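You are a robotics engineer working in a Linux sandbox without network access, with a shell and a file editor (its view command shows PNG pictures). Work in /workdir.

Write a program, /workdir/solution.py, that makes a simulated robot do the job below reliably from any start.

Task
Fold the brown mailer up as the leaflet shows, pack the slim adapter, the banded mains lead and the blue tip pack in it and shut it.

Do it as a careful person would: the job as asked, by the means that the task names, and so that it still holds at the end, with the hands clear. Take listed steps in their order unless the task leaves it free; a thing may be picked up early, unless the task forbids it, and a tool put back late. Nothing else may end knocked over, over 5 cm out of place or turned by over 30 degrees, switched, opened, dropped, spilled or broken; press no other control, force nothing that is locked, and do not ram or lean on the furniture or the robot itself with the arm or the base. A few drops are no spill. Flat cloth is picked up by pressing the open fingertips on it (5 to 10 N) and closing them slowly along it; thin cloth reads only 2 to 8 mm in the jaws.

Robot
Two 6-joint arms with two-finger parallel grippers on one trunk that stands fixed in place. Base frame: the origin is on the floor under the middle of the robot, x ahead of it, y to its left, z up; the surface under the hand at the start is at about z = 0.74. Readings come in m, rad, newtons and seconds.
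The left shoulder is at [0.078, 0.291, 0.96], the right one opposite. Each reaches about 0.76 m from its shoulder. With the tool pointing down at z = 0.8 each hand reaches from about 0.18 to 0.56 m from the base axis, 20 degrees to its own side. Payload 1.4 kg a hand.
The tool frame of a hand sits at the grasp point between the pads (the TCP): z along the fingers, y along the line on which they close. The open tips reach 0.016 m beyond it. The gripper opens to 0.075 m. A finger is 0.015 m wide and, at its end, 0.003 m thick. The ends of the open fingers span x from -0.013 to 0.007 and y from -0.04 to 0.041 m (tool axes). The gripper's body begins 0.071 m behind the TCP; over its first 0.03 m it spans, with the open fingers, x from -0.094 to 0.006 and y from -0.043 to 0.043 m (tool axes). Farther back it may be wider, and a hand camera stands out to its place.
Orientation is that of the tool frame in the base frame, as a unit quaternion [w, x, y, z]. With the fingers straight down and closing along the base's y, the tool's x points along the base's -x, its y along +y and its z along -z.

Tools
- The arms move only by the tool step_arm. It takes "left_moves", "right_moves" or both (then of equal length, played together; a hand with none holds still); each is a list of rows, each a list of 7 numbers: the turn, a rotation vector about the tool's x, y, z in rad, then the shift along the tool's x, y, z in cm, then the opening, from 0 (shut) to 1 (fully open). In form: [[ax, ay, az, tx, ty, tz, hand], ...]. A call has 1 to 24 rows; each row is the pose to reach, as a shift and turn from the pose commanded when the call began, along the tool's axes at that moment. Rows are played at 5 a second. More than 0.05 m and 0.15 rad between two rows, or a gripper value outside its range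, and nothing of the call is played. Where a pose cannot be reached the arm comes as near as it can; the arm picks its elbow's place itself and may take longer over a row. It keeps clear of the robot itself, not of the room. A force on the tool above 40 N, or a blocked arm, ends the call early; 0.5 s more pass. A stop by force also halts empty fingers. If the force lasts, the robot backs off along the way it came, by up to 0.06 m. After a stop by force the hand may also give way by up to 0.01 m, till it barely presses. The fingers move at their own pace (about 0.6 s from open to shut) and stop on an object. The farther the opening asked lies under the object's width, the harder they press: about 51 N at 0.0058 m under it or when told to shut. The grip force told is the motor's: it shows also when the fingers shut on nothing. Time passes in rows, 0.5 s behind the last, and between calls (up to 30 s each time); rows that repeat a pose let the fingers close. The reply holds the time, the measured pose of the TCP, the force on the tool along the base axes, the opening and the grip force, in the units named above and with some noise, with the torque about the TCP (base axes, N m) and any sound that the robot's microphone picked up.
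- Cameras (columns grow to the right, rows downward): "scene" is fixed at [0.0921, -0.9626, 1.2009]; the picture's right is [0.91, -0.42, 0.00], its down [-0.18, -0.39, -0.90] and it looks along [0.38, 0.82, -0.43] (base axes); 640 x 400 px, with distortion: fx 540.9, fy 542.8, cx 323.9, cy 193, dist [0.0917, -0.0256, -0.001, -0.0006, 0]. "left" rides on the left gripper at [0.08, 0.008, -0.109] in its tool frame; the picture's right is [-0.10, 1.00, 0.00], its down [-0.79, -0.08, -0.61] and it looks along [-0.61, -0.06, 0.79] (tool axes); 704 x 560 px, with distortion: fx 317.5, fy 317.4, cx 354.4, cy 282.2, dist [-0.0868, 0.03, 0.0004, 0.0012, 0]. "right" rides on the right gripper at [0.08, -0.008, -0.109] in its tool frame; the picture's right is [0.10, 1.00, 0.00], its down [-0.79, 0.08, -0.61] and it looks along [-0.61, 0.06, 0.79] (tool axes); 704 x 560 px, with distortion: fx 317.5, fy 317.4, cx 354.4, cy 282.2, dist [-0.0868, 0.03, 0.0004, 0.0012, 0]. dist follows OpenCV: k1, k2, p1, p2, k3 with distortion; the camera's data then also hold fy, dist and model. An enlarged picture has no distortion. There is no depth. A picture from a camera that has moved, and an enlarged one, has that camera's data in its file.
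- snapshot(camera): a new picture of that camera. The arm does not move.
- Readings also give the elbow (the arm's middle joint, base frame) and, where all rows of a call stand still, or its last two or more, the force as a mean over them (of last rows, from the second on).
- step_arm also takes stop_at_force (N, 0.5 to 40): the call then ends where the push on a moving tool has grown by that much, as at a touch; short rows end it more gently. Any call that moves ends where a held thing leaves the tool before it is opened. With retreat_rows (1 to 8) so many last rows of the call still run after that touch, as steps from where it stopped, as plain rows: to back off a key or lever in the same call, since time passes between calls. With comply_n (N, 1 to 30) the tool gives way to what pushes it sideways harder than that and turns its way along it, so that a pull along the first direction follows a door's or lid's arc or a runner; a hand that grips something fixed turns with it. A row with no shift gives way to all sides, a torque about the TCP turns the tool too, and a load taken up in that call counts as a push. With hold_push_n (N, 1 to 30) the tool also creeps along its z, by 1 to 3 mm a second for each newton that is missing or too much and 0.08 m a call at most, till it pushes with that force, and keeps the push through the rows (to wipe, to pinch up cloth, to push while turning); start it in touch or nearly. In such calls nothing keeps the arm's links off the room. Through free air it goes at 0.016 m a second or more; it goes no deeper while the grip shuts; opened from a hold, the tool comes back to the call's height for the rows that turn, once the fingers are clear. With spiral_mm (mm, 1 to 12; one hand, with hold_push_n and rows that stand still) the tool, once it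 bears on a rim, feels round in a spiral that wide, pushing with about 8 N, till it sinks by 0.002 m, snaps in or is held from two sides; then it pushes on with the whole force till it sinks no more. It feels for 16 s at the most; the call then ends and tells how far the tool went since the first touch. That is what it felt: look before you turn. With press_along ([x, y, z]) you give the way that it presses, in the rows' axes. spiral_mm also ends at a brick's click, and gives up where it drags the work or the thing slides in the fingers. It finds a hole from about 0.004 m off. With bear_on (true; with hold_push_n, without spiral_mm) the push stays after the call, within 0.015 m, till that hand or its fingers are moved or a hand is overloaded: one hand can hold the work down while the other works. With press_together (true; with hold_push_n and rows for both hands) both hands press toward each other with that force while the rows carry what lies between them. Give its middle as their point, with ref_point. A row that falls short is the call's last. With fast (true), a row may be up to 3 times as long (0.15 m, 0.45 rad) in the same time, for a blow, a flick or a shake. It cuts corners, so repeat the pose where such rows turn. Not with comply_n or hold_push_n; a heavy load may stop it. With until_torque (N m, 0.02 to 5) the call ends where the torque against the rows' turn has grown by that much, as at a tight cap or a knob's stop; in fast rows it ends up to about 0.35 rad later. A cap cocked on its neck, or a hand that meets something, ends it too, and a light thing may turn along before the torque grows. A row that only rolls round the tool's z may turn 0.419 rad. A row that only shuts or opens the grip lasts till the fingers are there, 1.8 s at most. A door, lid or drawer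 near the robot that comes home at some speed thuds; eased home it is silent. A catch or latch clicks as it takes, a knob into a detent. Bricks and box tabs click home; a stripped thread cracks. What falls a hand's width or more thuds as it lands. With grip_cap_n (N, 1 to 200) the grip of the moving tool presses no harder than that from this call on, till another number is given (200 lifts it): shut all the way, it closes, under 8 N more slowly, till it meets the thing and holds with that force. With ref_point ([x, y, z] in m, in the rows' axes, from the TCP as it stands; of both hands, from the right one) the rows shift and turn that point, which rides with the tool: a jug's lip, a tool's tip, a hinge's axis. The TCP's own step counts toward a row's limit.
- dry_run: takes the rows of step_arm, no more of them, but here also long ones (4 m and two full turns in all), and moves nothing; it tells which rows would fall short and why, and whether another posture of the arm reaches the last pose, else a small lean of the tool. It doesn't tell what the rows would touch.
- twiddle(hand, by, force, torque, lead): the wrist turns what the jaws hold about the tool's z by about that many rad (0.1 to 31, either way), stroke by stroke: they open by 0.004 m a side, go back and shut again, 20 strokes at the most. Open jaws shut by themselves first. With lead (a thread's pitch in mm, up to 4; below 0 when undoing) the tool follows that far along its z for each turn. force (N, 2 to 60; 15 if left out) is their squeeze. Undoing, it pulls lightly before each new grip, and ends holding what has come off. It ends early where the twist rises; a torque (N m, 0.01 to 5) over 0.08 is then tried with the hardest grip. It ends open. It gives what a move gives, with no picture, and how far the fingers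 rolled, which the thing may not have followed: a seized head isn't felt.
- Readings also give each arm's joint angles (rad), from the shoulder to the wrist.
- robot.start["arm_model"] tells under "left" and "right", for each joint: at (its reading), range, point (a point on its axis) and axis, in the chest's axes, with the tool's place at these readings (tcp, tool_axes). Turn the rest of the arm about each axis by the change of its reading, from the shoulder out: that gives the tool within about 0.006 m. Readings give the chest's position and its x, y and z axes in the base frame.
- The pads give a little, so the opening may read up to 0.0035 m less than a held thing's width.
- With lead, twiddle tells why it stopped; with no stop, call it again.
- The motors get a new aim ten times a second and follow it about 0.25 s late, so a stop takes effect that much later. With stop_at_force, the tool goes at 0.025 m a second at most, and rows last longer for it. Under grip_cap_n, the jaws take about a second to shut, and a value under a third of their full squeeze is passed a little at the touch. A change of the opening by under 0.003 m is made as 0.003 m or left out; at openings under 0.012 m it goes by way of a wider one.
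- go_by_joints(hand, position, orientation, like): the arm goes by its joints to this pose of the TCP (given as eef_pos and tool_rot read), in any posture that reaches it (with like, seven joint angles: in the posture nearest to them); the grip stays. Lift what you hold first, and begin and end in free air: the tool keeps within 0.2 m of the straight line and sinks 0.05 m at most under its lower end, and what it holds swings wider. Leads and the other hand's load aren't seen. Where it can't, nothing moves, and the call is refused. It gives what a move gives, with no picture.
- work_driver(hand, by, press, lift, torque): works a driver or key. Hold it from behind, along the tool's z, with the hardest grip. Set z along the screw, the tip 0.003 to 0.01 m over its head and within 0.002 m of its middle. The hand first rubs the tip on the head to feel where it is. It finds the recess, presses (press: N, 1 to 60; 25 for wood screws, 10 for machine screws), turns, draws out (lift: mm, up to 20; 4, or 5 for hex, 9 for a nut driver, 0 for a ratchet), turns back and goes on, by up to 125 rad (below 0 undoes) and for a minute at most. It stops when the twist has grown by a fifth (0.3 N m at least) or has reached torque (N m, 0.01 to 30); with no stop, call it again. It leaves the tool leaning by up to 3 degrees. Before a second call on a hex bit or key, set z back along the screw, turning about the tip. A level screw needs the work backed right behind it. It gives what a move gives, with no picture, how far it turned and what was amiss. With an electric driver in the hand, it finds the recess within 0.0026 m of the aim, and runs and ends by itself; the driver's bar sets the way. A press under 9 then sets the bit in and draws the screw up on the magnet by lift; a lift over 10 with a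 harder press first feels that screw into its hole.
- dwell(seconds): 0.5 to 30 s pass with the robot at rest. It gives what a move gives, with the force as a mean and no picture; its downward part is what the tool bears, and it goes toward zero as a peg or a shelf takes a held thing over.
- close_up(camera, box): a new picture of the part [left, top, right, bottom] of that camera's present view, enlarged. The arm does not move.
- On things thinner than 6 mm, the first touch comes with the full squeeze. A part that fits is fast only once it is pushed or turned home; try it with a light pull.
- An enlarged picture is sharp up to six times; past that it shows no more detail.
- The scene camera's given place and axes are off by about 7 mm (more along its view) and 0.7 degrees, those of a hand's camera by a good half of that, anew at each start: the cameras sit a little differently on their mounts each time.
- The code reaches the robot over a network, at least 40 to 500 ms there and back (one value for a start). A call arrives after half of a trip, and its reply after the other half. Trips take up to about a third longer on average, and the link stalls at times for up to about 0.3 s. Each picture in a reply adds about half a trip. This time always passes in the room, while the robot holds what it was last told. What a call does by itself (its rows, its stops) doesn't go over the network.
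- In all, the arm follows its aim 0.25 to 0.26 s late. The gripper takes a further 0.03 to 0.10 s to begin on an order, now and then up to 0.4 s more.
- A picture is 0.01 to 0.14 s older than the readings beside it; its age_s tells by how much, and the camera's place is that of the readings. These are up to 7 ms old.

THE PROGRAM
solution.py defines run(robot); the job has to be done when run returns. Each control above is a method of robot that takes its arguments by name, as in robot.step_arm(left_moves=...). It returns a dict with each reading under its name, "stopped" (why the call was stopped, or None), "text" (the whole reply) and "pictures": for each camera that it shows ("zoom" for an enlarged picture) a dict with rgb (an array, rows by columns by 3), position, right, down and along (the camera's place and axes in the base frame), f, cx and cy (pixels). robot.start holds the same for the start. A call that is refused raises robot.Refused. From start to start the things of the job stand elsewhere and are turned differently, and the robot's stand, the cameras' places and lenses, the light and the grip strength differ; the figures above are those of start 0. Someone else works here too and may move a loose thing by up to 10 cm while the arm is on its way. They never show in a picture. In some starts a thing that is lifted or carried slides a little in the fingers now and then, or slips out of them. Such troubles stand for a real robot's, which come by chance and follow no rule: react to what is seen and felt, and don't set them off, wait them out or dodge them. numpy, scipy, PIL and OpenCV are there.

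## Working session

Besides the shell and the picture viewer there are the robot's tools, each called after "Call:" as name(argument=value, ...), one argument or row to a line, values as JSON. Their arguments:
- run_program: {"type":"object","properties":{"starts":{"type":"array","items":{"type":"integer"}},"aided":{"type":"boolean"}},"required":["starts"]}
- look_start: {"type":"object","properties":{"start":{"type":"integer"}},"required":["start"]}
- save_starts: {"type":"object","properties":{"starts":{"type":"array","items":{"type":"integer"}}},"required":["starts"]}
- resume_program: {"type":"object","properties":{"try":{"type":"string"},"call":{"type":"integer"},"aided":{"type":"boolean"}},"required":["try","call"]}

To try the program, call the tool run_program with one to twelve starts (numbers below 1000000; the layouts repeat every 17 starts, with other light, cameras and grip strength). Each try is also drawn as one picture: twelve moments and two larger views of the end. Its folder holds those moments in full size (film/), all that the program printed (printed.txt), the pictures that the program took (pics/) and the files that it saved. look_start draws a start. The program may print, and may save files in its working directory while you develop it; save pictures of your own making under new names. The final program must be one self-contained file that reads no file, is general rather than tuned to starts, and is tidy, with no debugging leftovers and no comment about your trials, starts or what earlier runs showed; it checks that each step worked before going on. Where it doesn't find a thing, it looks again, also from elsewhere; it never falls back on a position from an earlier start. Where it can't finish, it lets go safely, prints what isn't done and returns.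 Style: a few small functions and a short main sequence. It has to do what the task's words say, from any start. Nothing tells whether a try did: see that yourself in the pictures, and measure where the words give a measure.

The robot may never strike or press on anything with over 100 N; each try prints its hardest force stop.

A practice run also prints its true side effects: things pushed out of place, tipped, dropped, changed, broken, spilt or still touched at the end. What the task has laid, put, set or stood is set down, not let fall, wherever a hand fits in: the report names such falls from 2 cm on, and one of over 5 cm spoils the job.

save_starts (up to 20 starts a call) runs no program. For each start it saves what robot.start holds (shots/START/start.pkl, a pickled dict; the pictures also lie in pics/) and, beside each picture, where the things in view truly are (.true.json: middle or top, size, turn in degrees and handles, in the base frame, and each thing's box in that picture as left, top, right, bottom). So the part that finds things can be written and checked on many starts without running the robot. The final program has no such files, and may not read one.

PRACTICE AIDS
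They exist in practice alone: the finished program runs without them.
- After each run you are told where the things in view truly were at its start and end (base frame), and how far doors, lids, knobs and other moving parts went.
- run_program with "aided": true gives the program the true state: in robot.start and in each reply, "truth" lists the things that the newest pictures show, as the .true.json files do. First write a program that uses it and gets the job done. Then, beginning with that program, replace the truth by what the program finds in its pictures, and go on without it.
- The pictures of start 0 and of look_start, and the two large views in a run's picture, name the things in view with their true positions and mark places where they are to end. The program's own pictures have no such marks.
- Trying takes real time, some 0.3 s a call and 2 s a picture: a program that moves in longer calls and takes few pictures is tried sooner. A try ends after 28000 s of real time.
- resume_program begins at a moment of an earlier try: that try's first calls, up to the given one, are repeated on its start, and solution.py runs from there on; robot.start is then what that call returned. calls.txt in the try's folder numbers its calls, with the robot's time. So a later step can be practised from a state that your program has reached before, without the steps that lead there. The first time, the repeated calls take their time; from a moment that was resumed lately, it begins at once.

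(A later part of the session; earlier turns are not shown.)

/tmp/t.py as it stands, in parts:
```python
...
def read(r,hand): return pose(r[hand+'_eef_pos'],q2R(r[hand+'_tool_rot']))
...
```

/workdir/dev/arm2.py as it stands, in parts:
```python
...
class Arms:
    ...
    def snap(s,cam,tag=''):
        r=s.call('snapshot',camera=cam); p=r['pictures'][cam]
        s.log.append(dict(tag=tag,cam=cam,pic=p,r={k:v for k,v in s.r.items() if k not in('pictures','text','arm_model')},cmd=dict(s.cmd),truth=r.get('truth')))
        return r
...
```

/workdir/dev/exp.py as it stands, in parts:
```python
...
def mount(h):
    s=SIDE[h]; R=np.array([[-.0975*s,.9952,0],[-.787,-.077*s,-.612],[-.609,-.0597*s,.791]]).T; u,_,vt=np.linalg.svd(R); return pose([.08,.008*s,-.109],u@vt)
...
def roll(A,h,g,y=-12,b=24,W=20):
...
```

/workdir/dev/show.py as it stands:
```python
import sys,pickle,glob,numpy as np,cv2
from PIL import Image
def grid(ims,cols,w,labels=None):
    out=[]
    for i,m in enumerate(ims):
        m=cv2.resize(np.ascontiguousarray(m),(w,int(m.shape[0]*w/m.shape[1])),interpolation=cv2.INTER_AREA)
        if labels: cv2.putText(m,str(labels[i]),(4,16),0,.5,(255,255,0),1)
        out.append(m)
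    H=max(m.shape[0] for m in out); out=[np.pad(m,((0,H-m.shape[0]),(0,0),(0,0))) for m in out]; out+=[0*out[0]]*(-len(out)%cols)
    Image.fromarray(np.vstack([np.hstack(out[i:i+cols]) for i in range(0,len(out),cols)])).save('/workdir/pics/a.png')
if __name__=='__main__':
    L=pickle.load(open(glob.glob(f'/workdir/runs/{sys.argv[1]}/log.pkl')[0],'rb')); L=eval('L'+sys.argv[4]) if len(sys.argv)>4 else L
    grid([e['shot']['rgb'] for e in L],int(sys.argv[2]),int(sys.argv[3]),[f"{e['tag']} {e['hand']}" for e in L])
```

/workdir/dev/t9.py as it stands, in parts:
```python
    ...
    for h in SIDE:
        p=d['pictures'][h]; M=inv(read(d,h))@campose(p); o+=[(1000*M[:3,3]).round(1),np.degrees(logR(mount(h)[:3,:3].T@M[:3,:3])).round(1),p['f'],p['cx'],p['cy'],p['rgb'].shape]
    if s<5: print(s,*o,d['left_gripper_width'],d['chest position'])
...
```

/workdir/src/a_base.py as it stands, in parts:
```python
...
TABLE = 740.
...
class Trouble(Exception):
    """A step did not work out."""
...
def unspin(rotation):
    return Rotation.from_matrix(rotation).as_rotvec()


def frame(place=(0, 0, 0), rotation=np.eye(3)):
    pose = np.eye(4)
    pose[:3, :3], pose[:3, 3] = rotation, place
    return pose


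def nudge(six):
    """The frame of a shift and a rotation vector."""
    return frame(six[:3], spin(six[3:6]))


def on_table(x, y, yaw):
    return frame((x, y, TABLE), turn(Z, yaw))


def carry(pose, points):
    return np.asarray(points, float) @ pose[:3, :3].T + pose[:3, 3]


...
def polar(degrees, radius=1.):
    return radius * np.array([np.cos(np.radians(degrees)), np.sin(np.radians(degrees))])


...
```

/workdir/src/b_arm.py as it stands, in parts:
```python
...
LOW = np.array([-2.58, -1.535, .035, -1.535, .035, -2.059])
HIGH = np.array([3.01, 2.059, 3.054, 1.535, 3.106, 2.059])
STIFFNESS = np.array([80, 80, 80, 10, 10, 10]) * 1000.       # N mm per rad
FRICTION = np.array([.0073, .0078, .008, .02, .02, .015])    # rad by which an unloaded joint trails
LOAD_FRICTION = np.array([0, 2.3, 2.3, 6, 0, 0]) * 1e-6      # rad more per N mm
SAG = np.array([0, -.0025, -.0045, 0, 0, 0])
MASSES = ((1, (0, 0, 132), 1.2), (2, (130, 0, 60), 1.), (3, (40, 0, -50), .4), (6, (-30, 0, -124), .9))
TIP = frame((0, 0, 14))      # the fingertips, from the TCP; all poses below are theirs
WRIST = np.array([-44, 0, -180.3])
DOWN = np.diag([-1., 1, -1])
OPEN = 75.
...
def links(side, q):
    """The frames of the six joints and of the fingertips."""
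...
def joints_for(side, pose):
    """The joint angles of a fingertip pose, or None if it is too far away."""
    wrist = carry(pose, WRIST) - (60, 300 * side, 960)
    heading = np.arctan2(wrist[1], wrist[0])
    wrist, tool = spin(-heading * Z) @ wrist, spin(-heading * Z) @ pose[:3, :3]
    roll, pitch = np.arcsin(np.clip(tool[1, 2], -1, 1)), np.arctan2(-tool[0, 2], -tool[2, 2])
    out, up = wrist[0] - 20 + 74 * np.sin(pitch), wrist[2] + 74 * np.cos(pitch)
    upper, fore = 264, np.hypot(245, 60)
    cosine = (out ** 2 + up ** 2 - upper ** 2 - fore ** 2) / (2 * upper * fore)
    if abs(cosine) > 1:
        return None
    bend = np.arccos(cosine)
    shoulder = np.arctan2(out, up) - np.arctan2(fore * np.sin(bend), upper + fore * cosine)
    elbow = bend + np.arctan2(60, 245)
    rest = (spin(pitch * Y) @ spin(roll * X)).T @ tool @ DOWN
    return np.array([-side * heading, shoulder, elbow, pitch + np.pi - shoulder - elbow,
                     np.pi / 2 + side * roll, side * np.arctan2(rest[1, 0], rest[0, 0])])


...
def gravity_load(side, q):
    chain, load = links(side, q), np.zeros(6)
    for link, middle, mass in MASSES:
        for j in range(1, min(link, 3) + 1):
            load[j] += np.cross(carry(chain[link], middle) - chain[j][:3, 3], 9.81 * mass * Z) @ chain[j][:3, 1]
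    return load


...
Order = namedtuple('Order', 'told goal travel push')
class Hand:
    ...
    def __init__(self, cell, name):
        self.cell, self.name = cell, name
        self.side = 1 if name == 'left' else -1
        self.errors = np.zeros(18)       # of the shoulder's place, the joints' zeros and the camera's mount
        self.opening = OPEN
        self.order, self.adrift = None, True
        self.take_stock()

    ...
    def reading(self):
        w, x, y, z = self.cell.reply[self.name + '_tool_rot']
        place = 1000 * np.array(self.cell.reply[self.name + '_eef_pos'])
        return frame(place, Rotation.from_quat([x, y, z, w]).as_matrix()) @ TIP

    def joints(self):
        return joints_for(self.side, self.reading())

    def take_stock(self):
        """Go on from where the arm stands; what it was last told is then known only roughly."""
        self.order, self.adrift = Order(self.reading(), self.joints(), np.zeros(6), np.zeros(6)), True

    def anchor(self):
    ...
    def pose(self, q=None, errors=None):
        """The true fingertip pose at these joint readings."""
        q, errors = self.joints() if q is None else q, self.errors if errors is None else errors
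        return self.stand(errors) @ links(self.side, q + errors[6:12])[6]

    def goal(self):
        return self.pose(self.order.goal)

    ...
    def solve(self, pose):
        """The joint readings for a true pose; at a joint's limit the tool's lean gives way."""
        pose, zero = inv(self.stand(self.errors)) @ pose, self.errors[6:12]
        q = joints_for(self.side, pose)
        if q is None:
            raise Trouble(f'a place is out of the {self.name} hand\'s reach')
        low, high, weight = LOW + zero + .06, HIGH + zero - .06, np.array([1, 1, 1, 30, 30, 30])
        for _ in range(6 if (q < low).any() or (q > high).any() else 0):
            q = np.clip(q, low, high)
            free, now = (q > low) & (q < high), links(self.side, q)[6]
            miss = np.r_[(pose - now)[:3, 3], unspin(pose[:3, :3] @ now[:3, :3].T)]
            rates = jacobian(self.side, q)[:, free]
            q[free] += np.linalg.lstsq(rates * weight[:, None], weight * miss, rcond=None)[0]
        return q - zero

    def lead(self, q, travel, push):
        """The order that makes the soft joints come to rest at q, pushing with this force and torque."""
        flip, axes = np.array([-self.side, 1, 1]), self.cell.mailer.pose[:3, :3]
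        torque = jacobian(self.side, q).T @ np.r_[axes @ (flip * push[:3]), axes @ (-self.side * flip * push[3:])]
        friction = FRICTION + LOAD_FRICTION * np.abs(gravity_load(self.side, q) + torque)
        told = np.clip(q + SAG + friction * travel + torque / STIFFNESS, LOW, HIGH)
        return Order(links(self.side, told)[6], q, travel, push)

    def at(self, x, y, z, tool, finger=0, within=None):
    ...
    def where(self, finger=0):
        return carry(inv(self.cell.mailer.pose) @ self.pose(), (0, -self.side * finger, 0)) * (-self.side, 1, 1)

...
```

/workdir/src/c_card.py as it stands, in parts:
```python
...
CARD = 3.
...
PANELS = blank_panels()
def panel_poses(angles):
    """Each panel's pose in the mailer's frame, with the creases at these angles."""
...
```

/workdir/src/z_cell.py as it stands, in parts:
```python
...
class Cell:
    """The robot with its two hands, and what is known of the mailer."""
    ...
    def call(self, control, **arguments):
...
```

View /workdir/pics/a.png

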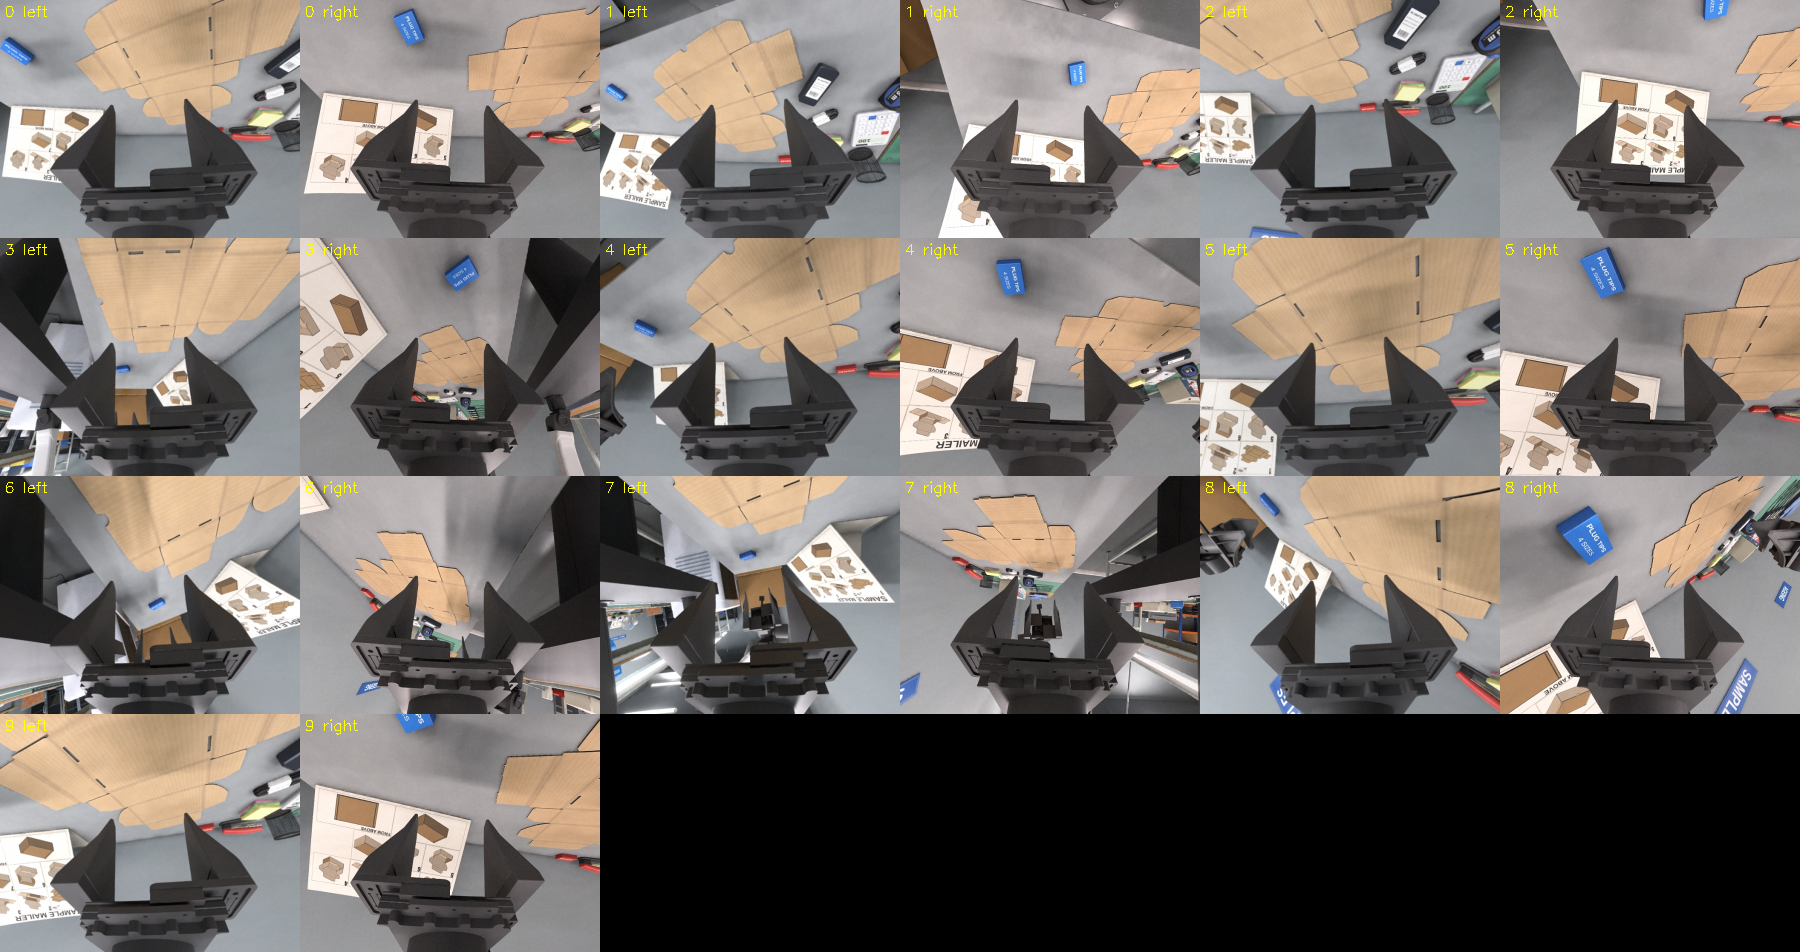

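```bash
cd /workdir/src && cat > d_vision.py <<'EOF'

# ---------------------------------------------------------------- pictures

CELL = 4.                                   # mm a cell of the table's map
MAP_X, MAP_Y = np.arange(100, 780, CELL), np.arange(-660, 680, CELL)
FINGER_HULL = [(x, y, z) for z, back, wedge in ((17, 4, -7), (-37, 15, -50), (-60, 24, -97))
               for x in (7, wedge) for y in (0, back)]


class Picture:
    """A hand camera's picture, with the joint readings at which it was taken."""

    def __init__(self, hand, shot):
        self.hand, self.joints, self.width, self.shot = hand, hand.joints(), hand.width, shot
        colour = cv2.GaussianBlur(shot['rgb'].astype(np.float32), (0, 0), .8) + 1
        self.grey = colour.mean(2)
        self.warm = (colour[..., 0] - colour[..., 2]) / (colour[..., 0] + colour[..., 2])
        self.green = colour[..., 1] / self.grey - 1
        self.clear = self.unhidden()

    def camera(self, errors=None):
        return self.hand.pose(self.joints, errors) @ self.hand.mount(errors)

    def project(self, points, camera):
        x, y, depth = np.moveaxis(carry(inv(camera), points), -1, 0)
        x, y = (np.clip(a / np.maximum(depth, 1), -3, 3) for a in (x, y))
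        (k1, k2, p1, p2, k3), r2, shot = self.shot['dist'], x * x + y * y, self.shot
        stretch = 1 + r2 * (k1 + r2 * (k2 + r2 * k3))
        return np.stack([shot['f'] * (x * stretch + 2 * p1 * x * y + p2 * (r2 + 2 * x * x)) + shot['cx'],
                         shot['fy'] * (y * stretch + 2 * p2 * x * y + p1 * (r2 + 2 * y * y)) + shot['cy']], -1)

    def unhidden(self):
        """1 where the hand's own fingers and body are not in the way."""
        clear = np.ones(self.grey.shape, np.uint8)
        for sign in 1, -1:
            hull = self.project((np.array(FINGER_HULL) + self.width / 2 * Y) * (1, sign, 1) - TIP[:3, 3], self.hand.mount())
            cv2.fillConvexPoly(clear, cv2.convexHull(hull.astype(np.int32)), 0)
        clear[int(.7 * len(clear)):] = 0
        return cv2.erode(clear, np.ones((13, 13), np.uint8), borderValue=0).astype(np.float32)

    def from_above(self, image, height, xs=MAP_X, ys=MAP_Y):
        """An image of this camera, laid on a level plane at this height over the table."""
        grid = np.stack(np.broadcast_arrays(xs[:, None], ys, TABLE + height), -1)
        return sample(image, self.project(grid, self.camera()))

    def brownness(self):
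        """1 on card and 0 on the grey table, whatever the light."""
        return np.clip((self.warm - .04) / .16, 0, 1) * (np.abs(self.green) < .09)


def sample(image, pixels):
    return cv2.remap(image, pixels.astype(np.float32), None, cv2.INTER_LINEAR)


def snapshot(hand):
    return Picture(hand, hand.cell.call('snapshot', camera=hand.name)['pictures'][hand.name])


def best_match(evidence, stencil, yaws, xs, ys):
    """Where on a map a stencil fits best, and turned how: its score and its pose."""
    found, step = [], xs[1] - xs[0]
    for yaw in yaws:
        cos, sin = polar(yaw)
        half = len(stencil) // 2
        rotation = np.array([[cos, -sin], [sin, cos]])
        turned = cv2.warpAffine(stencil, np.c_[rotation, half - rotation @ (half, half)], stencil.shape[:2],
                                flags=cv2.WARP_INVERSE_MAP + cv2.INTER_LINEAR)
        score = cv2.filter2D(evidence, -1, turned, borderType=cv2.BORDER_CONSTANT)
        score = score.reshape(len(xs), len(ys), -1).sum(2)
        i, j = np.unravel_index(score.argmax(), score.shape)
        found.append((score[i, j], xs[0] + step * i, ys[0] + step * j, yaw))
    score, *place = max(found)
    return score, on_table(*place)


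# ---------------------------------------------------------------- finding the mailer

def rim(panel, spacing=5):
    """Points round a panel, and the directions that lead out of it there."""
    points, outward = [], []
    for a, b in zip(panel.corners, np.roll(panel.corners, -1, 0)):
        count = int(norm(b - a) / spacing) + 1
        points += [(*(a + (b - a) * (k + .5) / count), CARD / 2) for k in range(count)]
        outward += [np.cross((*(b - a) / norm(b - a), 0), Z)] * count
    return np.array(points), np.array(outward)


RIMS = {name: rim(panel) for name, panel in PANELS.items()}
RIM_POINTS, RIM_OUTWARD = (np.vstack(part) for part in zip(*RIMS.values()))
RIM_PANEL = np.repeat(np.arange(len(RIMS)), [len(points) for points, _ in RIMS.values()])


def blank_stencil():
    """The flat blank on the map's grid: 1 inside it and -1 in a belt round it."""
    half = int(360 / CELL)
    inside = np.zeros((2 * half + 1,) * 2, np.float32)
    for panel in PANELS.values():
        cv2.fillPoly(inside, [np.round(np.array(panel.corners)[:, ::-1] / CELL + half).astype(np.int32)], 1)
    return 2 * inside - cv2.dilate(inside, np.ones((17, 17), np.uint8))


def find_blank(pictures):
    """The flat blank's rough pose."""
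    evidence = sum(p.from_above((2 * p.brownness() - 1) * p.clear, CARD) for p in pictures)
    return best_match(np.clip(evidence, -2, 2), blank_stencil(), range(0, 360, 4), MAP_X, MAP_Y)[1]


def folded(points, panels, angles):
    """Where points of the flat blank, on the panels with these numbers, lie in the mailer's frame."""
    poses = panel_poses(angles)
    poses = np.array([poses[name] for name in PANELS])[panels]
    return np.einsum('nij,nj->ni', poses[:, :3, :3], points) + poses[:, :3, 3]


def outline(picture, camera, angles):
    """The rim points that lie on the mailer's outline in a picture: points, panels, pixels and outward directions."""
    def pixels(offset):
        return picture.project(folded(RIM_POINTS + offset, RIM_PANEL, angles), camera)

    middle, faces = pixels(0), (pixels(-CARD / 2 * Z), pixels(CARD / 2 * Z))
    along = pixels(np.cross(Z, RIM_OUTWARD)) - middle
    normal = along[:, ::-1] * (1, -1) / (norm(along, axis=1)[:, None] + 1e-9)
    normal *= np.sign(np.sum(normal * (pixels(RIM_OUTWARD) - middle), 1))[:, None]
    upper = np.sum(normal * (faces[1] - middle), 1)[:, None] > 0
    covered = np.zeros_like(picture.grey)
    for number in range(len(PANELS)):
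        hull = cv2.convexHull(np.vstack([face[RIM_PANEL == number] for face in faces]).astype(np.float32))
        cv2.fillConvexPoly(covered, np.round(hull).astype(np.int32), 1)
    edge = np.where(upper, faces[1], faces[0])
    beyond = edge[:, None] + normal[:, None] * np.array([[2.5], [4]])
    keep = (sample(covered, beyond).max(1) < .3) & (sample(picture.clear, beyond).min(1) > .9)
    points = RIM_POINTS + np.where(upper, 1, -1) * CARD / 2 * Z
    return points[keep], RIM_PANEL[keep], edge[keep], normal[keep]


def edges_seen(picture, camera, angles, reach):
    """The outline's points for which an end of the card is seen within `reach` pixels, with the pixels where it is."""
    points, panels, edge, normal = outline(picture, camera, angles)
    if not len(points):
        return points, panels, edge, normal
    steps = np.arange(-reach - 1.5, reach + 2, .5)
    lines = edge[:, None] + normal[:, None] * steps[:, None]
    brown, clear = sample(picture.brownness(), lines), sample(picture.clear, lines)
    fall = (brown[:, :-6] - brown[:, 6:]) * (clear[:, 3:-3] > .9)
    near = np.abs(np.arange(fall.shape[1]) - fall.argmax(1)[:, None]) <= 4
    weight = np.clip(fall, 1e-6, 1) ** 2 * near
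    seen = edge + normal * (weight @ steps[3:-3] / weight.sum(1))[:, None]
    keep = fall.max(1) > .4
    return points[keep], panels[keep], seen[keep], normal[keep]


def locate_camera(picture, blank, reaches):
    """The camera's pose in the flat blank's frame, fitted to the blank's outline, and how many points agree."""
    camera = inv(blank) @ picture.camera()
    for reach in reaches:
        points, _, seen, normal = edges_seen(picture, camera, {}, reach)

        def misses(x):
            return np.r_[np.sum((picture.project(points, camera @ nudge(x)) - seen) * normal, 1), x[:3] / 50, 5 * x[3:]]

        fit = least_squares(misses, np.zeros(6), loss='cauchy', f_scale=max(.5, reach / 6), x_scale=[10] * 3 + [.03] * 3)
        camera = camera @ nudge(fit.x)
    return camera, np.sum(np.abs(fit.fun[:-6]) < 1.2)


def fingertips(pictures):
    """The pixels of the two open fingertips, which are dark in all of a hand's pictures."""
    grey, first, tips = np.max([p.grey for p in pictures], 0), pictures[0], []
    for u, v in first.project([(6.5, -39, 2), (6.5, 39, 2)], first.hand.mount()):
        us, vs = np.arange(u - 30, u + 30, .25), np.arange(v - 25, v + 35, .25)
        patch = sample(grey, np.stack(np.meshgrid(us, vs), -1))
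        parts, _ = ndimage.label(patch < (np.percentile(patch, 4) + np.percentile(patch, 60)) / 2)
        rows, columns = np.nonzero(parts == np.bincount(parts[-1])[1:].argmax() + 1)
        tips.append((us[columns[rows < rows.min() + 10]].mean(), vs[rows.min()]))
    return np.array(tips)

EOF
python3 - <<'EOF'
s=open('b_arm.py').read()
s=s.replace('''    def goal(self):
''','''    def mount(self, errors=None):
        """The camera's true pose in the fingertips' frame."""
        return self.given_mount @ nudge((self.errors if errors is None else errors)[12:])

    def goal(self):
''').replace('''        self.opening = OPEN
        self.order, self.adrift = None, True
''','''        shot = cell.reply['pictures'][name]
        axes = Rotation.from_matrix(np.array([shot['right'], shot['down'], shot['along']]).T).as_matrix()
        self.given_mount = inv(self.reading()) @ frame(1000 * np.array(shot['position']), axes)
        self.opening = OPEN
        self.order, self.adrift = None, True
''')
open('b_arm.py','w').write(s)
EOF
cd ../dev && cat > off.py <<'EOF'
"""offline helpers: load the program's parts and logged pictures"""
import sys,glob,pickle,time,numpy as np
from show import grid
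np.set_printoptions(precision=2,suppress=True,linewidth=200)
exec(''.join(open(f).read() for f in sorted(glob.glob('/workdir/src/[a-z]_*.py'))))
class FakeRobot:
    Refused=RuntimeError
    def __init__(s,start): s.start=start
def cell_for(start):
    f=f'/workdir/shots/{start}/start.pkl'
    return Cell(FakeRobot(pickle.load(open(f if glob.glob(f) else '/workdir/shots/0/start.pkl','rb'))))
def pic(c,e):
    h=getattr(c,e['hand']); c.reply=dict(c.reply,**{h.name+'_gripper_width':e.get('width',75)/1000}); p=Picture(h,e['shot']); p.joints=e['q']; p.tag=e['tag']; p.truth=e.get('truth'); return p
def load(run):
    d=glob.glob(f'/workdir/runs/{run}')[0]; L=pickle.load(open(d+'/log.pkl','rb')); c=cell_for(int(d.split('start')[1])); return c,L
def true_pose(truth):
    T={t['name']:t for t in truth}; m=T['brown mailer']; yaw=m['yaw']; a,b='brown mailer left outer wall','brown mailer right outer wall'
    return on_table(*(1000*np.array(m['centre'][:2])),yaw)
def xyyaw(T): return np.r_[T[:2,3],np.degrees(np.arctan2(T[1,0],T[0,0]))]
def draw(p,camera,angles):
    im=p.shot['rgb'].copy(); im=cv2.resize(im,None,fx=2,fy=2,interpolation=cv2.INTER_CUBIC)
    for u,v in outline(p,camera,angles)[2]: cv2.circle(im,(int(2*u+1),int(2*v+1)),2,(0,255,0),-1)
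    cs,_=cv2.findContours(p.clear.astype(np.uint8),cv2.RETR_LIST,cv2.CHAIN_APPROX_SIMPLE); cv2.drawContours(im,[2*c for c in cs],-1,(255,0,0),1)
    return im[:820]
EOF
cat > t11.py <<'EOF'
from off import *
ims=[]
for run in ['077_start3','077_start8','077_start10','077_start15']:
    c,L=load(run); P=[pic(c,e) for e in L]; t=time.time(); B=find_blank(P[:8]); print(run,xyyaw(B),xyyaw(true_pose(L[0]['truth'])),round(time.time()-t,1),[fingertips([p for p in P if p.hand is h]).ravel()-P[0].project([(6.5,-39,2),(6.5,39,2)],h.mount()).ravel() for h in c.hands])
    t=time.time(); o=[]
    for p in P:
        C,n=locate_camera(p,B,(40,25,15,8,4,3)); o.append(n)
        if run[-1]=='8' and p.tag in('start',0,1,4): ims.append(draw(p,C,{}))
    print(o,round(time.time()-t,1))
grid(ims,3,620)
EOF
python3 t11.py
```

```text
077_start3 [352. 140. -56.] [364. 133. -55.] 0.6 [array([ 4.89, -6.75,  4.34, -6.  ]), array([ 2.68, -1.5 , -1.21, -2.  ])]
[np.int64(202), np.int64(272), np.int64(243), np.int64(187), np.int64(256), np.int64(203), np.int64(214), np.int64(114), np.int64(216), np.int64(286), np.int64(234), np.int64(167), np.int64(210), np.int64(135), np.int64(174), np.int64(219), np.int64(141), np.int64(332), np.int64(168), np.int64(216), np.int64(201), np.int64(127)] 1.7
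077_start8 [416. 164. -76.] [428. 160. -78.] 0.5 [array([-7.4 , -5.25, -2.85, -4.5 ]), array([ 1.36, -3.  ,  0.65, -3.5 ])]
[np.int64(271), np.int64(237), np.int64(257), np.int64(206), np.int64(306), np.int64(211), np.int64(237), np.int64(164), np.int64(234), np.int64(196), np.int64(240), np.int64(259), np.int64(217), np.int64(110), np.int64(161), np.int64(308), np.int64(124), np.int64(372), np.int64(192), np.int64(302), np.int64(219), np.int64(172)] 1.9
077_start10 [ 252.   48. -100.] [ 269.   52. -103.] 0.5 [array([  8.84,  -9.25,  18.02, -11.  ]), array([ 2.02,  0.5 , -0.69, -0.25])]
[np.int64(164), np.int64(233), np.int64(210), np.int64(197), np.int64(193), np.int64(201), np.int64(120), np.int64(105), np.int64(244), np.int64(283), np.int64(217), np.int64(210), np.int64(177), np.int64(139), np.int64(194), np.int64(269), np.int64(200), np.int64(274), np.int64(193), np.int64(216), np.int64(129), np.int64(111)] 2.0
077_start15 [ 356.  124. -120.] [ 364.  130. -119.] 0.5 [array([ 0.51,  1.  ,  0.71, -0.25]), array([5.49, 6.75, 2.92, 6.25])]
[np.int64(220), np.int64(254), np.int64(253), np.int64(213), np.int64(282), np.int64(205), np.int64(178), np.int64(144), np.int64(251), np.int64(263), np.int64(217), np.int64(251), np.int64(213), np.int64(153), np.int64(186), np.int64(292), np.int64(195), np.int64(350), np.int64(175), np.int64(276), np.int64(185), np.int64(145)] 1.7
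```

View /workdir/pics/a.png

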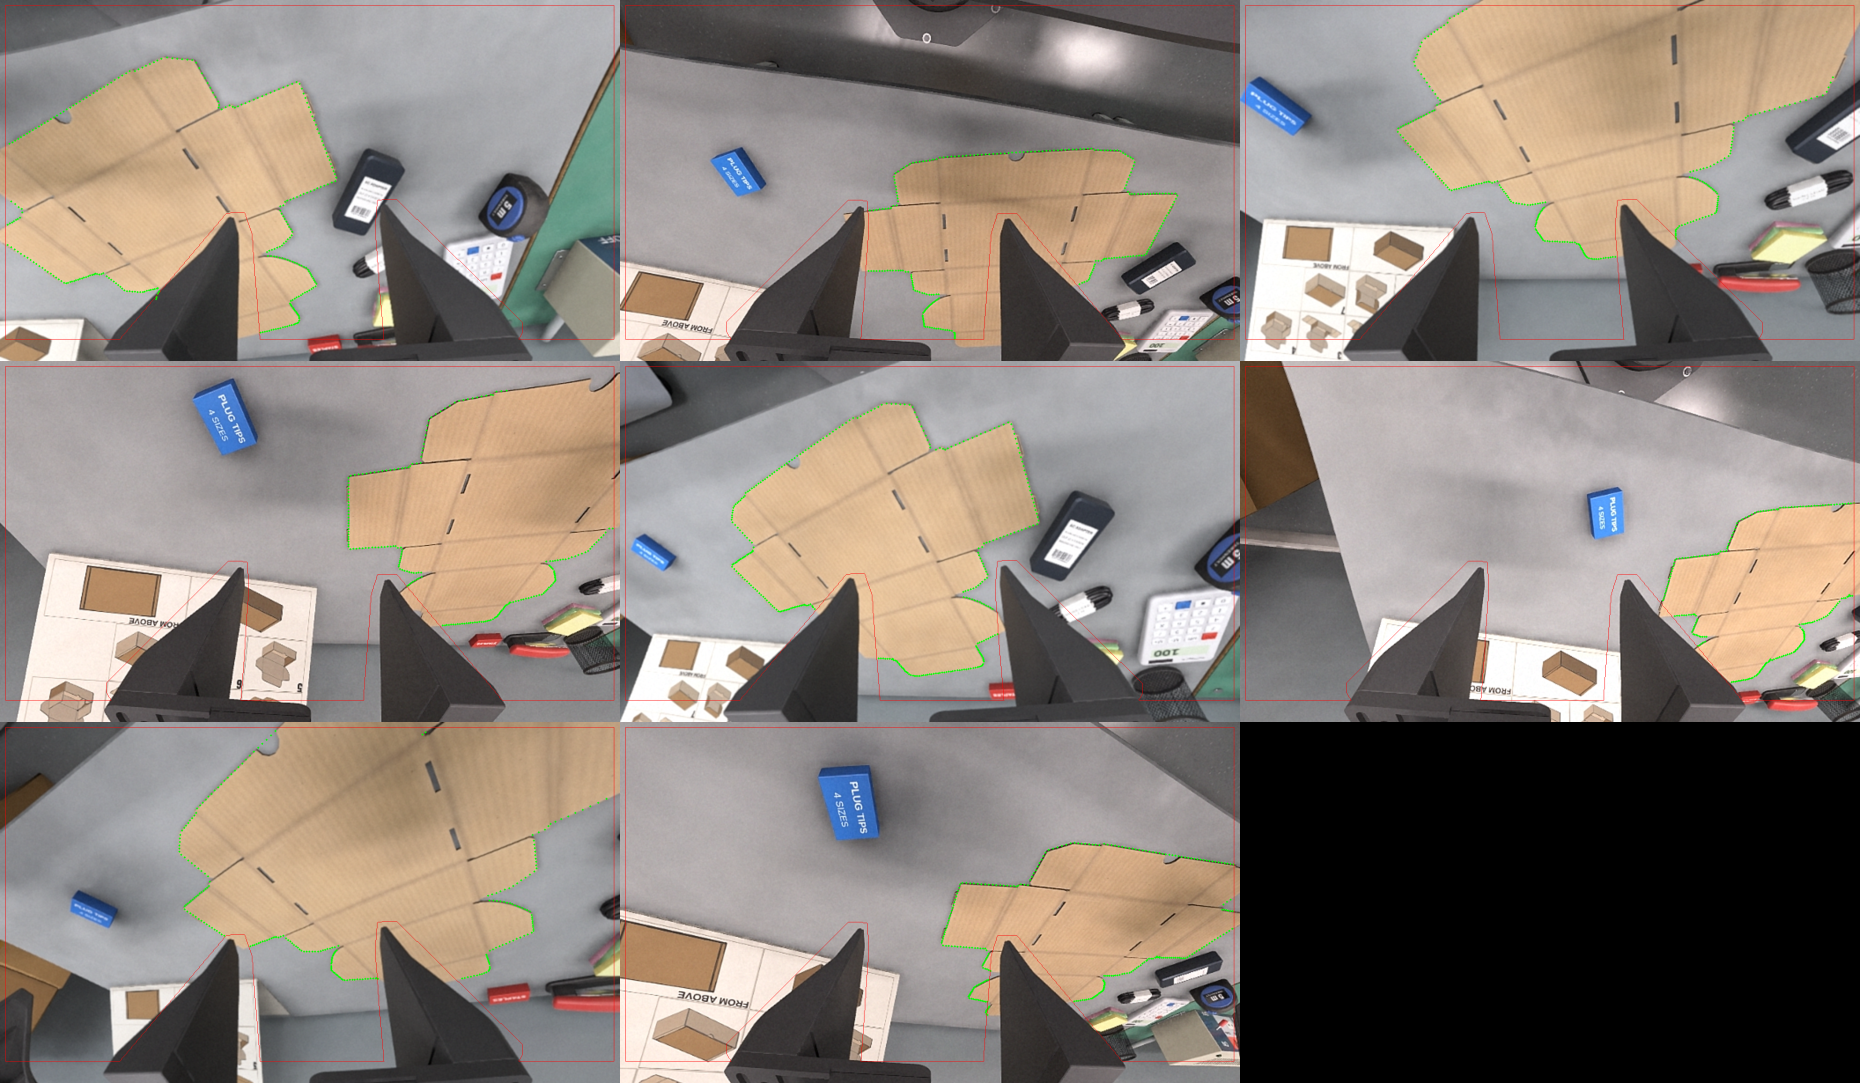

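```bash
cd /workdir/dev && cat > t12.py <<'EOF'
from off import *
def pnp(picture,blank,reaches):
    camera = inv(blank) @ picture.camera()
    for reach in reaches:
        points, _, seen, normal = edges_seen(picture, camera, {}, reach)
        def misses(x): return np.r_[np.sum((picture.project(points, camera @ nudge(x)) - seen) * normal, 1), x[:3] / 50, 5 * x[3:]]
        fit = least_squares(misses, np.zeros(6), loss='cauchy', f_scale=max(.5, reach / 6), x_scale=[10] * 3 + [.03] * 3)
        camera = camera @ nudge(fit.x)
    return camera,fit
D={}
for run in ['077_start3','077_start8','077_start10','077_start15']:
    c,L=load(run); P=[pic(c,e) for e in L]; B=find_blank(P[:8]); rows=[]
    for p,e in zip(P,L):
        C,f=pnp(p,B,(40,25,15,8,4,3,3)); rows.append(dict(h=p.hand.name,q=p.joints,C=C,H=f.jac.T@f.jac,rms=np.median(np.abs(f.fun)),tag=p.tag,order=e.get('order')))
    D[run]=dict(rows=rows,B=B,tips={h.name:fingertips([p for p in P if p.hand is h]) for h in c.hands},shots={h.name:{k:v for k,v in L[i]['shot'].items() if k!='rgb'} for i,h in enumerate(c.hands)},true=true_pose(L[0]['truth']))
    print(np.round([r['rms'] for r in rows],2))
pickle.dump(D,open('/tmp/pnp.pkl','wb'))
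EOF
python3 t12.py; cat > t13.py <<'EOF'
from off import *
D=pickle.load(open('/tmp/pnp.pkl','rb'))
def go(run,model):
    d=D[run]; c=cell_for(int(run.split('start')[1])); c.reply=dict(c.reply); pr={h.name:Picture(h,dict(d['shots'][h.name],rgb=np.zeros((560,704,3),np.uint8))) for h in c.hands}
    NP=18+6+6
    for r in d['rows']:
        h=getattr(c,r['h']); r['g']=gravity_load(h.side,r['q'])/STIFFNESS; r['t']=r['order']['travel'] if r['order'] else np.zeros(6)
        r['W']=np.linalg.cholesky(inv(inv(r['H'])*2**2+np.diag(np.r_[[.4]*3,[.0015]*3]**2))).T
    def res(x,show=False):
        B=d['B']@on_table(x[-3],x[-2],x[-1])@frame(-TABLE*Z); R=[]; E={'left':x[:NP],'right':x[NP:2*NP]}; tip=[]
        for r in d['rows']:
            h=getattr(c,r['h']); e=E[r['h']]; T=h.pose(r['q']+e[18:24]*r['g']+e[24:30]*r['t'],e[:18]); Cm=inv(B)@T@h.mount(e[:18]); dl=inv(r['C'])@Cm
            R+=[*(r['W']@np.r_[dl[:3,3],unspin(dl[:3,:3])])]; tip.append((inv(B)@T-r['C']@inv(h.mount(e[:18])))[:3,3])
        for h in c.hands:
            e=E[h.name]; R+=[*((pr[h.name].project([(6.5,-39,2),(6.5,39,2)],h.mount(e[:18]))-d['tips'][h.name]).ravel()/model.get('px',.3))]
            R+=[*(e/np.r_[[model.get('base',15)]*3,[model.get('brot',.01)]*3,[.05]*6,[3]*3,[.006]*3,[model.get('g',1e-6)]*6,[model.get('t',1e-9)]*6])]
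        if show: return np.array(tip),B
        return np.array(R)
    sc=np.r_[[5]*3,[.01]*9,[2]*3,[.01]*3,[.1]*6,[.002]*6]
    f=least_squares(res,np.zeros(2*NP+3),x_scale=np.r_[sc,sc,5,5,1],max_nfev=8); tip,B=res(f.x,True)
    print(run[4:],model,'cost',round(2*f.cost),'tip rms',np.sqrt((tip**2).mean(0)),'B',xyyaw(B)-xyyaw(d['true']))
    if model.get('v'):
        for k in(0,NP): e=f.x[k:k+NP]; print('    ',e[:3],np.degrees(e[3:12]),e[12:15],np.degrees(e[15:18]),e[18:24],1000*e[24:])
for run in D:
    for m in [{},{'px':100},{'g':1},{'g':1,'t':.005,'v':1},{'base':.1,'brot':1e-4}]: go(run,m)
EOF
python3 t13.py
```

```text
[0.14 0.25 0.13 0.22 0.15 0.22 0.17 0.29 0.11 0.26 0.13 0.13 0.2  0.18 0.11 0.26 0.1  0.25 0.14 0.17 0.18 0.26]
[0.2  0.1  0.2  0.11 0.24 0.08 0.16 0.1  0.12 0.1  0.15 0.1  0.23 0.1  0.15 0.13 0.12 0.11 0.15 0.1  0.18 0.17]
[0.22 0.17 0.17 0.14 0.16 0.12 0.16 0.14 0.21 0.23 0.16 0.15 0.22 0.27 0.26 0.32 0.12 0.19 0.11 0.14 0.19 0.23]
[0.17 0.24 0.21 0.16 0.23 0.26 0.15 0.14 0.21 0.33 0.17 0.21 0.16 0.14 0.18 0.27 0.2  0.22 0.11 0.15 0.17 0.19]
start3 {} cost 138 tip rms [1.92 1.72 2.51] B [5.85 0.05 0.2 ]
start3 {'px': 100} cost 115 tip rms [1.67 1.53 2.27] B [5.19 0.31 0.23]
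start3 {'g': 1} cost 101 tip rms [1.82 1.55 2.3 ] B [5.39 0.74 0.2 ]
start3 {'g': 1, 't': 0.005, 'v': 1} cost 71 tip rms [1.61 1.5  2.12] B [6.87 1.02 0.26]
     [ 4.79  0.17 -3.21] [ 0.02 -0.85  0.02 -0.4  -0.63 -0.16  0.45  0.09 -0.07] [-2.29  1.94 -1.18] [-0.45  0.08 -0.22] [ 0.   -0.14  0.01 -0.14  0.    0.  ] [-1.29 -0.1   1.34  0.99 -2.26 -1.16]
     [-4.8  -0.17 -2.25] [ 0.53 -0.81  0.06  1.43  0.05 -0.36 -2.96  3.89  1.38] [-0.34  0.01 -4.07] [-0.5   0.01  0.01] [ 0.   -0.1   0.07 -0.16 -0.    0.  ] [-2.88  0.41  1.9   2.43 -2.29 -0.42]
start3 {'base': 0.1, 'brot': 0.0001} cost 215 tip rms [2.02 1.96 2.23] B [1.24 4.37 1.03]
start8 {} cost 114 tip rms [0.73 0.68 0.88] B [ 9.14 -4.9  -0.16]
start8 {'px': 100} cost 92 tip rms [0.7  0.51 0.76] B [ 8.35 -4.82 -0.13]
start8 {'g': 1} cost 86 tip rms [0.7  0.55 0.81] B [ 8.47 -3.87 -0.12]
start8 {'g': 1, 't': 0.005, 'v': 1} cost 55 tip rms [0.53 0.5  0.71] B [10.05 -3.82 -0.11]
     [-0.62  0.4  -0.46] [-0.02 -0.64 -0.01  0.27 -1.09  0.31 -3.05 -1.07 -3.27] [2.18 1.65 3.26] [-0.04  0.1  -0.4 ] [ 0.   -0.14 -0.03 -0.1  -0.   -0.  ] [-1.91  0.28  0.25 -0.79 -2.24 -0.82]
     [ 0.62 -0.4   0.15] [ 0.1  -0.39  0.    0.03 -0.21 -0.07 -1.25  1.55 -0.39] [-1.    2.15 -0.91] [0.21 0.17 0.21] [ 0.   -0.11  0.01 -0.12  0.    0.  ] [-2.25 -1.23  0.54  0.75 -2.62 -0.18]
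start8 {'base': 0.1, 'brot': 0.0001} cost 167 tip rms [1.01 0.73 1.14] B [ 7.15 -5.51 -0.25]
start10 {} cost 175 tip rms [1.33 0.9  2.53] B [ 9.28 -0.49 -0.69]
start10 {'px': 100} cost 138 tip rms [1.51 0.74 2.42] B [ 7.7  -0.23 -0.59]
start10 {'g': 1} cost 120 tip rms [1.3  0.78 2.47] B [ 9.25  0.27 -0.71]
start10 {'g': 1, 't': 0.005, 'v': 1} cost 82 tip rms [1.23 0.62 2.33] B [11.65 -0.17 -0.75]
     [-3.13  3.38 -1.81] [ 0.23 -0.68 -0.01  0.22 -0.04 -1.05 -2.96 -0.79 -0.83] [-5.88  2.9   6.65] [-0.27 -0.02  0.24] [-0.   -0.13  0.01 -0.11  0.    0.  ] [-2.96  0.11  0.09 -1.16 -1.86 -1.51]
     [ 3.13 -3.38 -0.82] [ 0.16 -1.2  -0.04 -0.98  0.26 -0.3  -1.24 -0.72  5.51] [-0.52 -0.41 -2.93] [-0.27  0.06  0.19] [ 0.   -0.09 -0.15 -0.11  0.   -0.  ] [-2.84  1.01  1.3  -0.56 -2.59 -0.65]
start10 {'base': 0.1, 'brot': 0.0001} cost 348 tip rms [1.74 1.22 3.03] B [ 6.9  -3.14 -1.36]
start15 {} cost 134 tip rms [1.12 0.84 0.89] B [3.8  1.55 0.18]
start15 {'px': 100} cost 105 tip rms [1.08 0.72 0.65] B [2.61 1.78 0.23]
start15 {'g': 1} cost 99 tip rms [1.01 0.72 0.8 ] B [3.68 2.44 0.22]
start15 {'g': 1, 't': 0.005, 'v': 1} cost 68 tip rms [0.76 0.57 0.69] B [4.94 2.78 0.28]
     [-0.77  1.82  0.24] [ 0.18 -0.58 -0.01  0.23 -0.82  0.5  -1.34  1.64  0.87] [-0.01 -0.44 -0.37] [-0.12 -0.14  0.32] [ 0.   -0.12  0.08 -0.1  -0.    0.  ] [-1.29  0.6   0.93 -0.46 -2.18 -0.87]
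     [ 0.78 -1.82 -2.76] [ 0.03 -1.18 -0.   -0.07  0.82 -0.77 -0.41 -0.58  1.7 ] [-1.15 -3.41 -2.72] [-0.28 -0.31  0.01] [ 0.   -0.03 -0.09 -0.07  0.    0.  ] [-2.68  1.28  3.12  1.61 -2.55 -0.12]
start15 {'base': 0.1, 'brot': 0.0001} cost 279 tip rms [1.22 1.25 1.05] B [ 1.66 -0.4  -0.09]
```

```bash
cd /workdir/src && python3 - <<'EOF'
s=open('b_arm.py').read()
s=s.replace('''SAG = np.array([0, -.0025, -.0045, 0, 0, 0])
''','''SAG = np.array([0, -.0025, -.0045, 0, 0, 0])
BACKLASH = np.array([.0022, 0, 0, 0, .0023, 0])              # rad by which a link trails its motor
FLEX = .11 / STIFFNESS                                       # rad per N mm that the readings don't show
''')
s=s.replace('''    def joints(self):
        return joints_for(self.side, self.reading())
''','''    def joints(self):
        """The links' angles, but for the errors of their zeros."""
        q = joints_for(self.side, self.reading())
        return q - FLEX * gravity_load(self.side, q) - BACKLASH * self.order.travel
''')
s=s.replace('''        self.order, self.adrift = Order(self.reading(), self.joints(), np.zeros(6), np.zeros(6)), True
''','''        self.order, self.adrift = Order(self.reading(), None, np.zeros(6), np.zeros(6)), True
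        self.order = self.order._replace(goal=self.joints())
''')
s=s.replace('''        friction = FRICTION + LOAD_FRICTION * np.abs(gravity_load(self.side, q) + torque)
        told = np.clip(q + SAG + friction * travel + torque / STIFFNESS, LOW, HIGH)
        return Order(links(self.side, told)[6], q, travel, push)
''','''        weight = gravity_load(self.side, q)
        trail = FRICTION + BACKLASH + LOAD_FRICTION * np.abs(weight + torque)
        told = q + SAG + FLEX * weight + trail * travel + torque / STIFFNESS
        return Order(links(self.side, np.clip(told, LOW, HIGH))[6], q, travel, push)
''')
s=s.replace('''"""The true fingertip pose at these joint readings."""''','''"""The true fingertip pose at these joint angles."""''').replace('"""The joint readings for a true pose;','"""The joint angles for a true pose;')
open('b_arm.py','w').write(s)
s=open('d_vision.py').read()
a=s.index('def locate_camera'); b=s.index('def fingertips')
s=s[:a]+'''def sight_blank(picture, blank, reaches):
    """Fit the camera to the flat blank's outline; None if too little of it is found."""
    camera = inv(blank) @ picture.camera()
    for reach in reaches:
        points, _, seen, normal = edges_seen(picture, camera, {}, reach)

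        def misses(x):
            return np.r_[np.sum((picture.project(points, camera @ nudge(x)) - seen) * normal, 1), x[:3] / 50, 5 * x[3:]]

        fit = least_squares(misses, np.zeros(6), loss='cauchy', f_scale=max(.5, reach / 6), x_scale=[10] * 3 + [.03] * 3)
        camera = camera @ nudge(fit.x)
    if np.sum(np.abs(fit.fun) < 1.2) < max(80, .7 * len(outline(picture, camera, {})[0])):
        return None
    scatter = 4 * inv(fit.jac.T @ fit.jac) + np.diag([.4] * 3 + [.0015] * 3) ** 2
    return Sighting(picture, camera, np.linalg.cholesky(inv(scatter)).T)


'''+s[b:]
s=s.replace('''def rim(panel''','''Sighting = namedtuple('Sighting', 'picture camera weight')   # a camera's pose in the flat blank's frame
TIP_CORNERS = (6.5, -39, 2), (6.5, 39, 2)
ERROR_SIZES = np.repeat([10, .012, .05, .05, 4, .006], 3)


def rim(panel''').replace("first.project([(6.5, -39, 2), (6.5, 39, 2)], first.hand.mount())","first.project(TIP_CORNERS, first.hand.mount())").replace("np.arange(u - 30, u + 30, .25), np.arange(v - 25, v + 35, .25)","np.arange(u - 40, u + 40, .25), np.arange(v - 30, v + 40, .25)")
s+='''
def calibrate(cell, rounds):
    """Fit the arms' and cameras' errors to rounds of sightings, in each of which the blank lay still.

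    Sets the mailer's pose to that of the last round and returns that round's typical misfit, 1 being normal.
    """
    pictures = {hand: [s.picture for sightings in rounds for s in sightings if s.picture.hand is hand]
                for hand in cell.hands}
    if not all(pictures.values()):
        raise Trouble('a hand did not see the blank')
    tips = {hand: fingertips(pictures[hand]) for hand in cell.hands}
    guesses = [sightings[0].picture.camera() @ inv(sightings[0].camera) for sightings in rounds]

    def unpack(x):
        blanks = [on_table(*(guess[:2, 3] + 10 * shift[:2]), heading(guess) + shift[2])
                  for guess, shift in zip(guesses, x[36:].reshape(-1, 3))]
        return dict(zip(cell.hands, x[:36].reshape(2, 18) * ERROR_SIZES)), blanks

    def misses(x):
        errors, blanks = unpack(x)
        parts = [x[:36]]
        parts += [(pictures[h][0].project(TIP_CORNERS, h.mount(errors[h])) - tips[h]).ravel() / .4 for h in cell.hands]
        for blank, sightings in zip(blanks, rounds):
            for picture, camera, weight in sightings:
                miss = inv(blank @ camera) @ picture.camera(errors[picture.hand])
                parts.append(weight @ np.r_[miss[:3, 3], unspin(miss[:3, :3])])
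        return np.concatenate(parts)

    start = np.r_[cell.left.errors / ERROR_SIZES, cell.right.errors / ERROR_SIZES, np.zeros(3 * len(rounds))]
    fit = least_squares(misses, start, loss='soft_l1', f_scale=3, max_nfev=12)
    errors, blanks = unpack(fit.x)
    for hand in cell.hands:
        hand.errors = errors[hand]
    cell.mailer.pose = blanks[-1]
    return np.sqrt(np.mean(fit.fun[-6 * len(rounds[-1]):] ** 2))


def sight_all(pictures, blank, reaches=(40, 25, 15, 8, 4, 3)):
    return list(filter(None, (sight_blank(picture, blank, reaches) for picture in pictures)))


# ---------------------------------------------------------------- finding the things and free room

Thing = namedtuple('Thing', 'name size patch berth')   # patch: its white part; berth: its place in the mailer
THINGS = (Thing('slim adapter', (104, 48, 26), (52, 32), (-46, 2)),
          Thing('banded mains lead', (100, 32, 18), (36, 28), (54, 2)),
          Thing('blue tip pack', (55, 40, 18), None, (8, -15)))


def table_level(picture):
    """How bright the bare table is in a picture."""
    clear, grey, warm = (picture.from_above(image, 0, np.arange(260, 600, 8.), np.arange(-450, 450, 8.))
                         for image in (picture.clear, picture.grey, picture.warm))
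    plain = (clear > .9) & (np.abs(warm + .02) < .09) & (grey > 60)
    return np.median(grey[plain]) if plain.any() else 150.


def bare_table(pictures):
    """The map's cells that some picture shows as bare table."""
    bare = False
    for p in pictures:
        light = p.grey / table_level(p)
        plain = (np.abs(p.warm + .02) < .085) & (np.abs(p.green) < .05) & (light > .55) & (light < 1.27)
        bare |= ndimage.binary_opening(p.from_above(plain * p.clear, 0) > .9, iterations=2)
    return bare


def thing_evidence(picture, thing, xs, ys):
    """Two maps of a picture, between -1 and 1: of the thing's colour and of white."""
    light = picture.grey / table_level(picture)
    if thing.patch:
        body, white = np.clip((.55 - light) / .1, -1, 1), np.clip((light - 1.05) / .1, -1, 1)
        body[np.abs(picture.warm + .08) > .2] = -1
    else:
        body, white = np.clip((-picture.warm - .25) / .08, -1, 1), np.zeros_like(light)
    return np.dstack([picture.from_above(image * picture.clear, thing.size[2] / 2, xs, ys) for image in (body, white)])
'''
open('d_vision.py','w').write(s)
s=open('a_base.py').read()
s=s.replace('''def carry(''','''def heading(pose):
    return np.degrees(np.arctan2(pose[1, 0], pose[0, 0]))


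def carry(''')
open('a_base.py','w').write(s)
s=open('b_arm.py').read()
s=s.replace("heading = np.arctan2(wrist[1], wrist[0])","swing = np.arctan2(wrist[1], wrist[0])").replace("-heading","-swing").replace("-side * heading","-side * swing")
open('b_arm.py','w').write(s)
EOF
cd ../dev && cat > t14.py <<'EOF'
from off import *
ims=[]
for run in ['077_start3','077_start8','077_start10','077_start15']:
    c,L=load(run); P=[pic(c,e) for e in L][:10]
    for p,e in zip(P,L): p.joints=p.joints-FLEX*gravity_load(p.hand.side,p.joints)-(BACKLASH*e['order']['travel'] if 'order' in e else 0)
    t=time.time(); S=sight_all(P,find_blank(P)); m=calibrate(c,[S]); print(run,len(S),round(m,2),xyyaw(c.mailer.pose)-xyyaw(true_pose(L[0]['truth'])),round(time.time()-t,1),[round(table_level(p)) for p in P])
    for p in P: p.clear=p.unhidden()
    b=bare_table(P); rgb=np.nanmedian([np.where(p.from_above(p.clear,0)[...,None]>.9,p.from_above(p.shot['rgb'],0),np.nan) for p in P],0)
    rgb=np.nan_to_num(rgb).astype(np.uint8); r2=rgb.copy(); r2[b]=(0,160,0); ims+=[rgb[::-1,::-1],r2[::-1,::-1]]
grid(ims,2,800)
EOF
python3 t14.py 2>&1 | grep -v -i warn
```

```text
  b=bare_table(P); rgb=np.nanmedian([np.where(p.from_above(p.clear,0)[...,None]>.9,p.from_above(p.shot['rgb'],0),np.nan) for p in P],0)
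077_start3 10 0.72 [2.69 1.07 0.32] 2.5 [156, 167, 176, 152, 161, 163, 157, 167, 156, 151]
077_start8 10 0.47 [10.31 -4.66 -0.25] 2.6 [177, 159, 179, 170, 184, 188, 181, 182, 177, 150]
077_start10 10 0.65 [10.69 -0.38 -0.99] 2.5 [158, 142, 150, 131, 176, 132, 167, 143, 161, 132]
077_start15 10 0.58 [5.3  2.67 0.2 ] 2.5 [177, 160, 195, 168, 187, 171, 172, 178, 167, 155]
```

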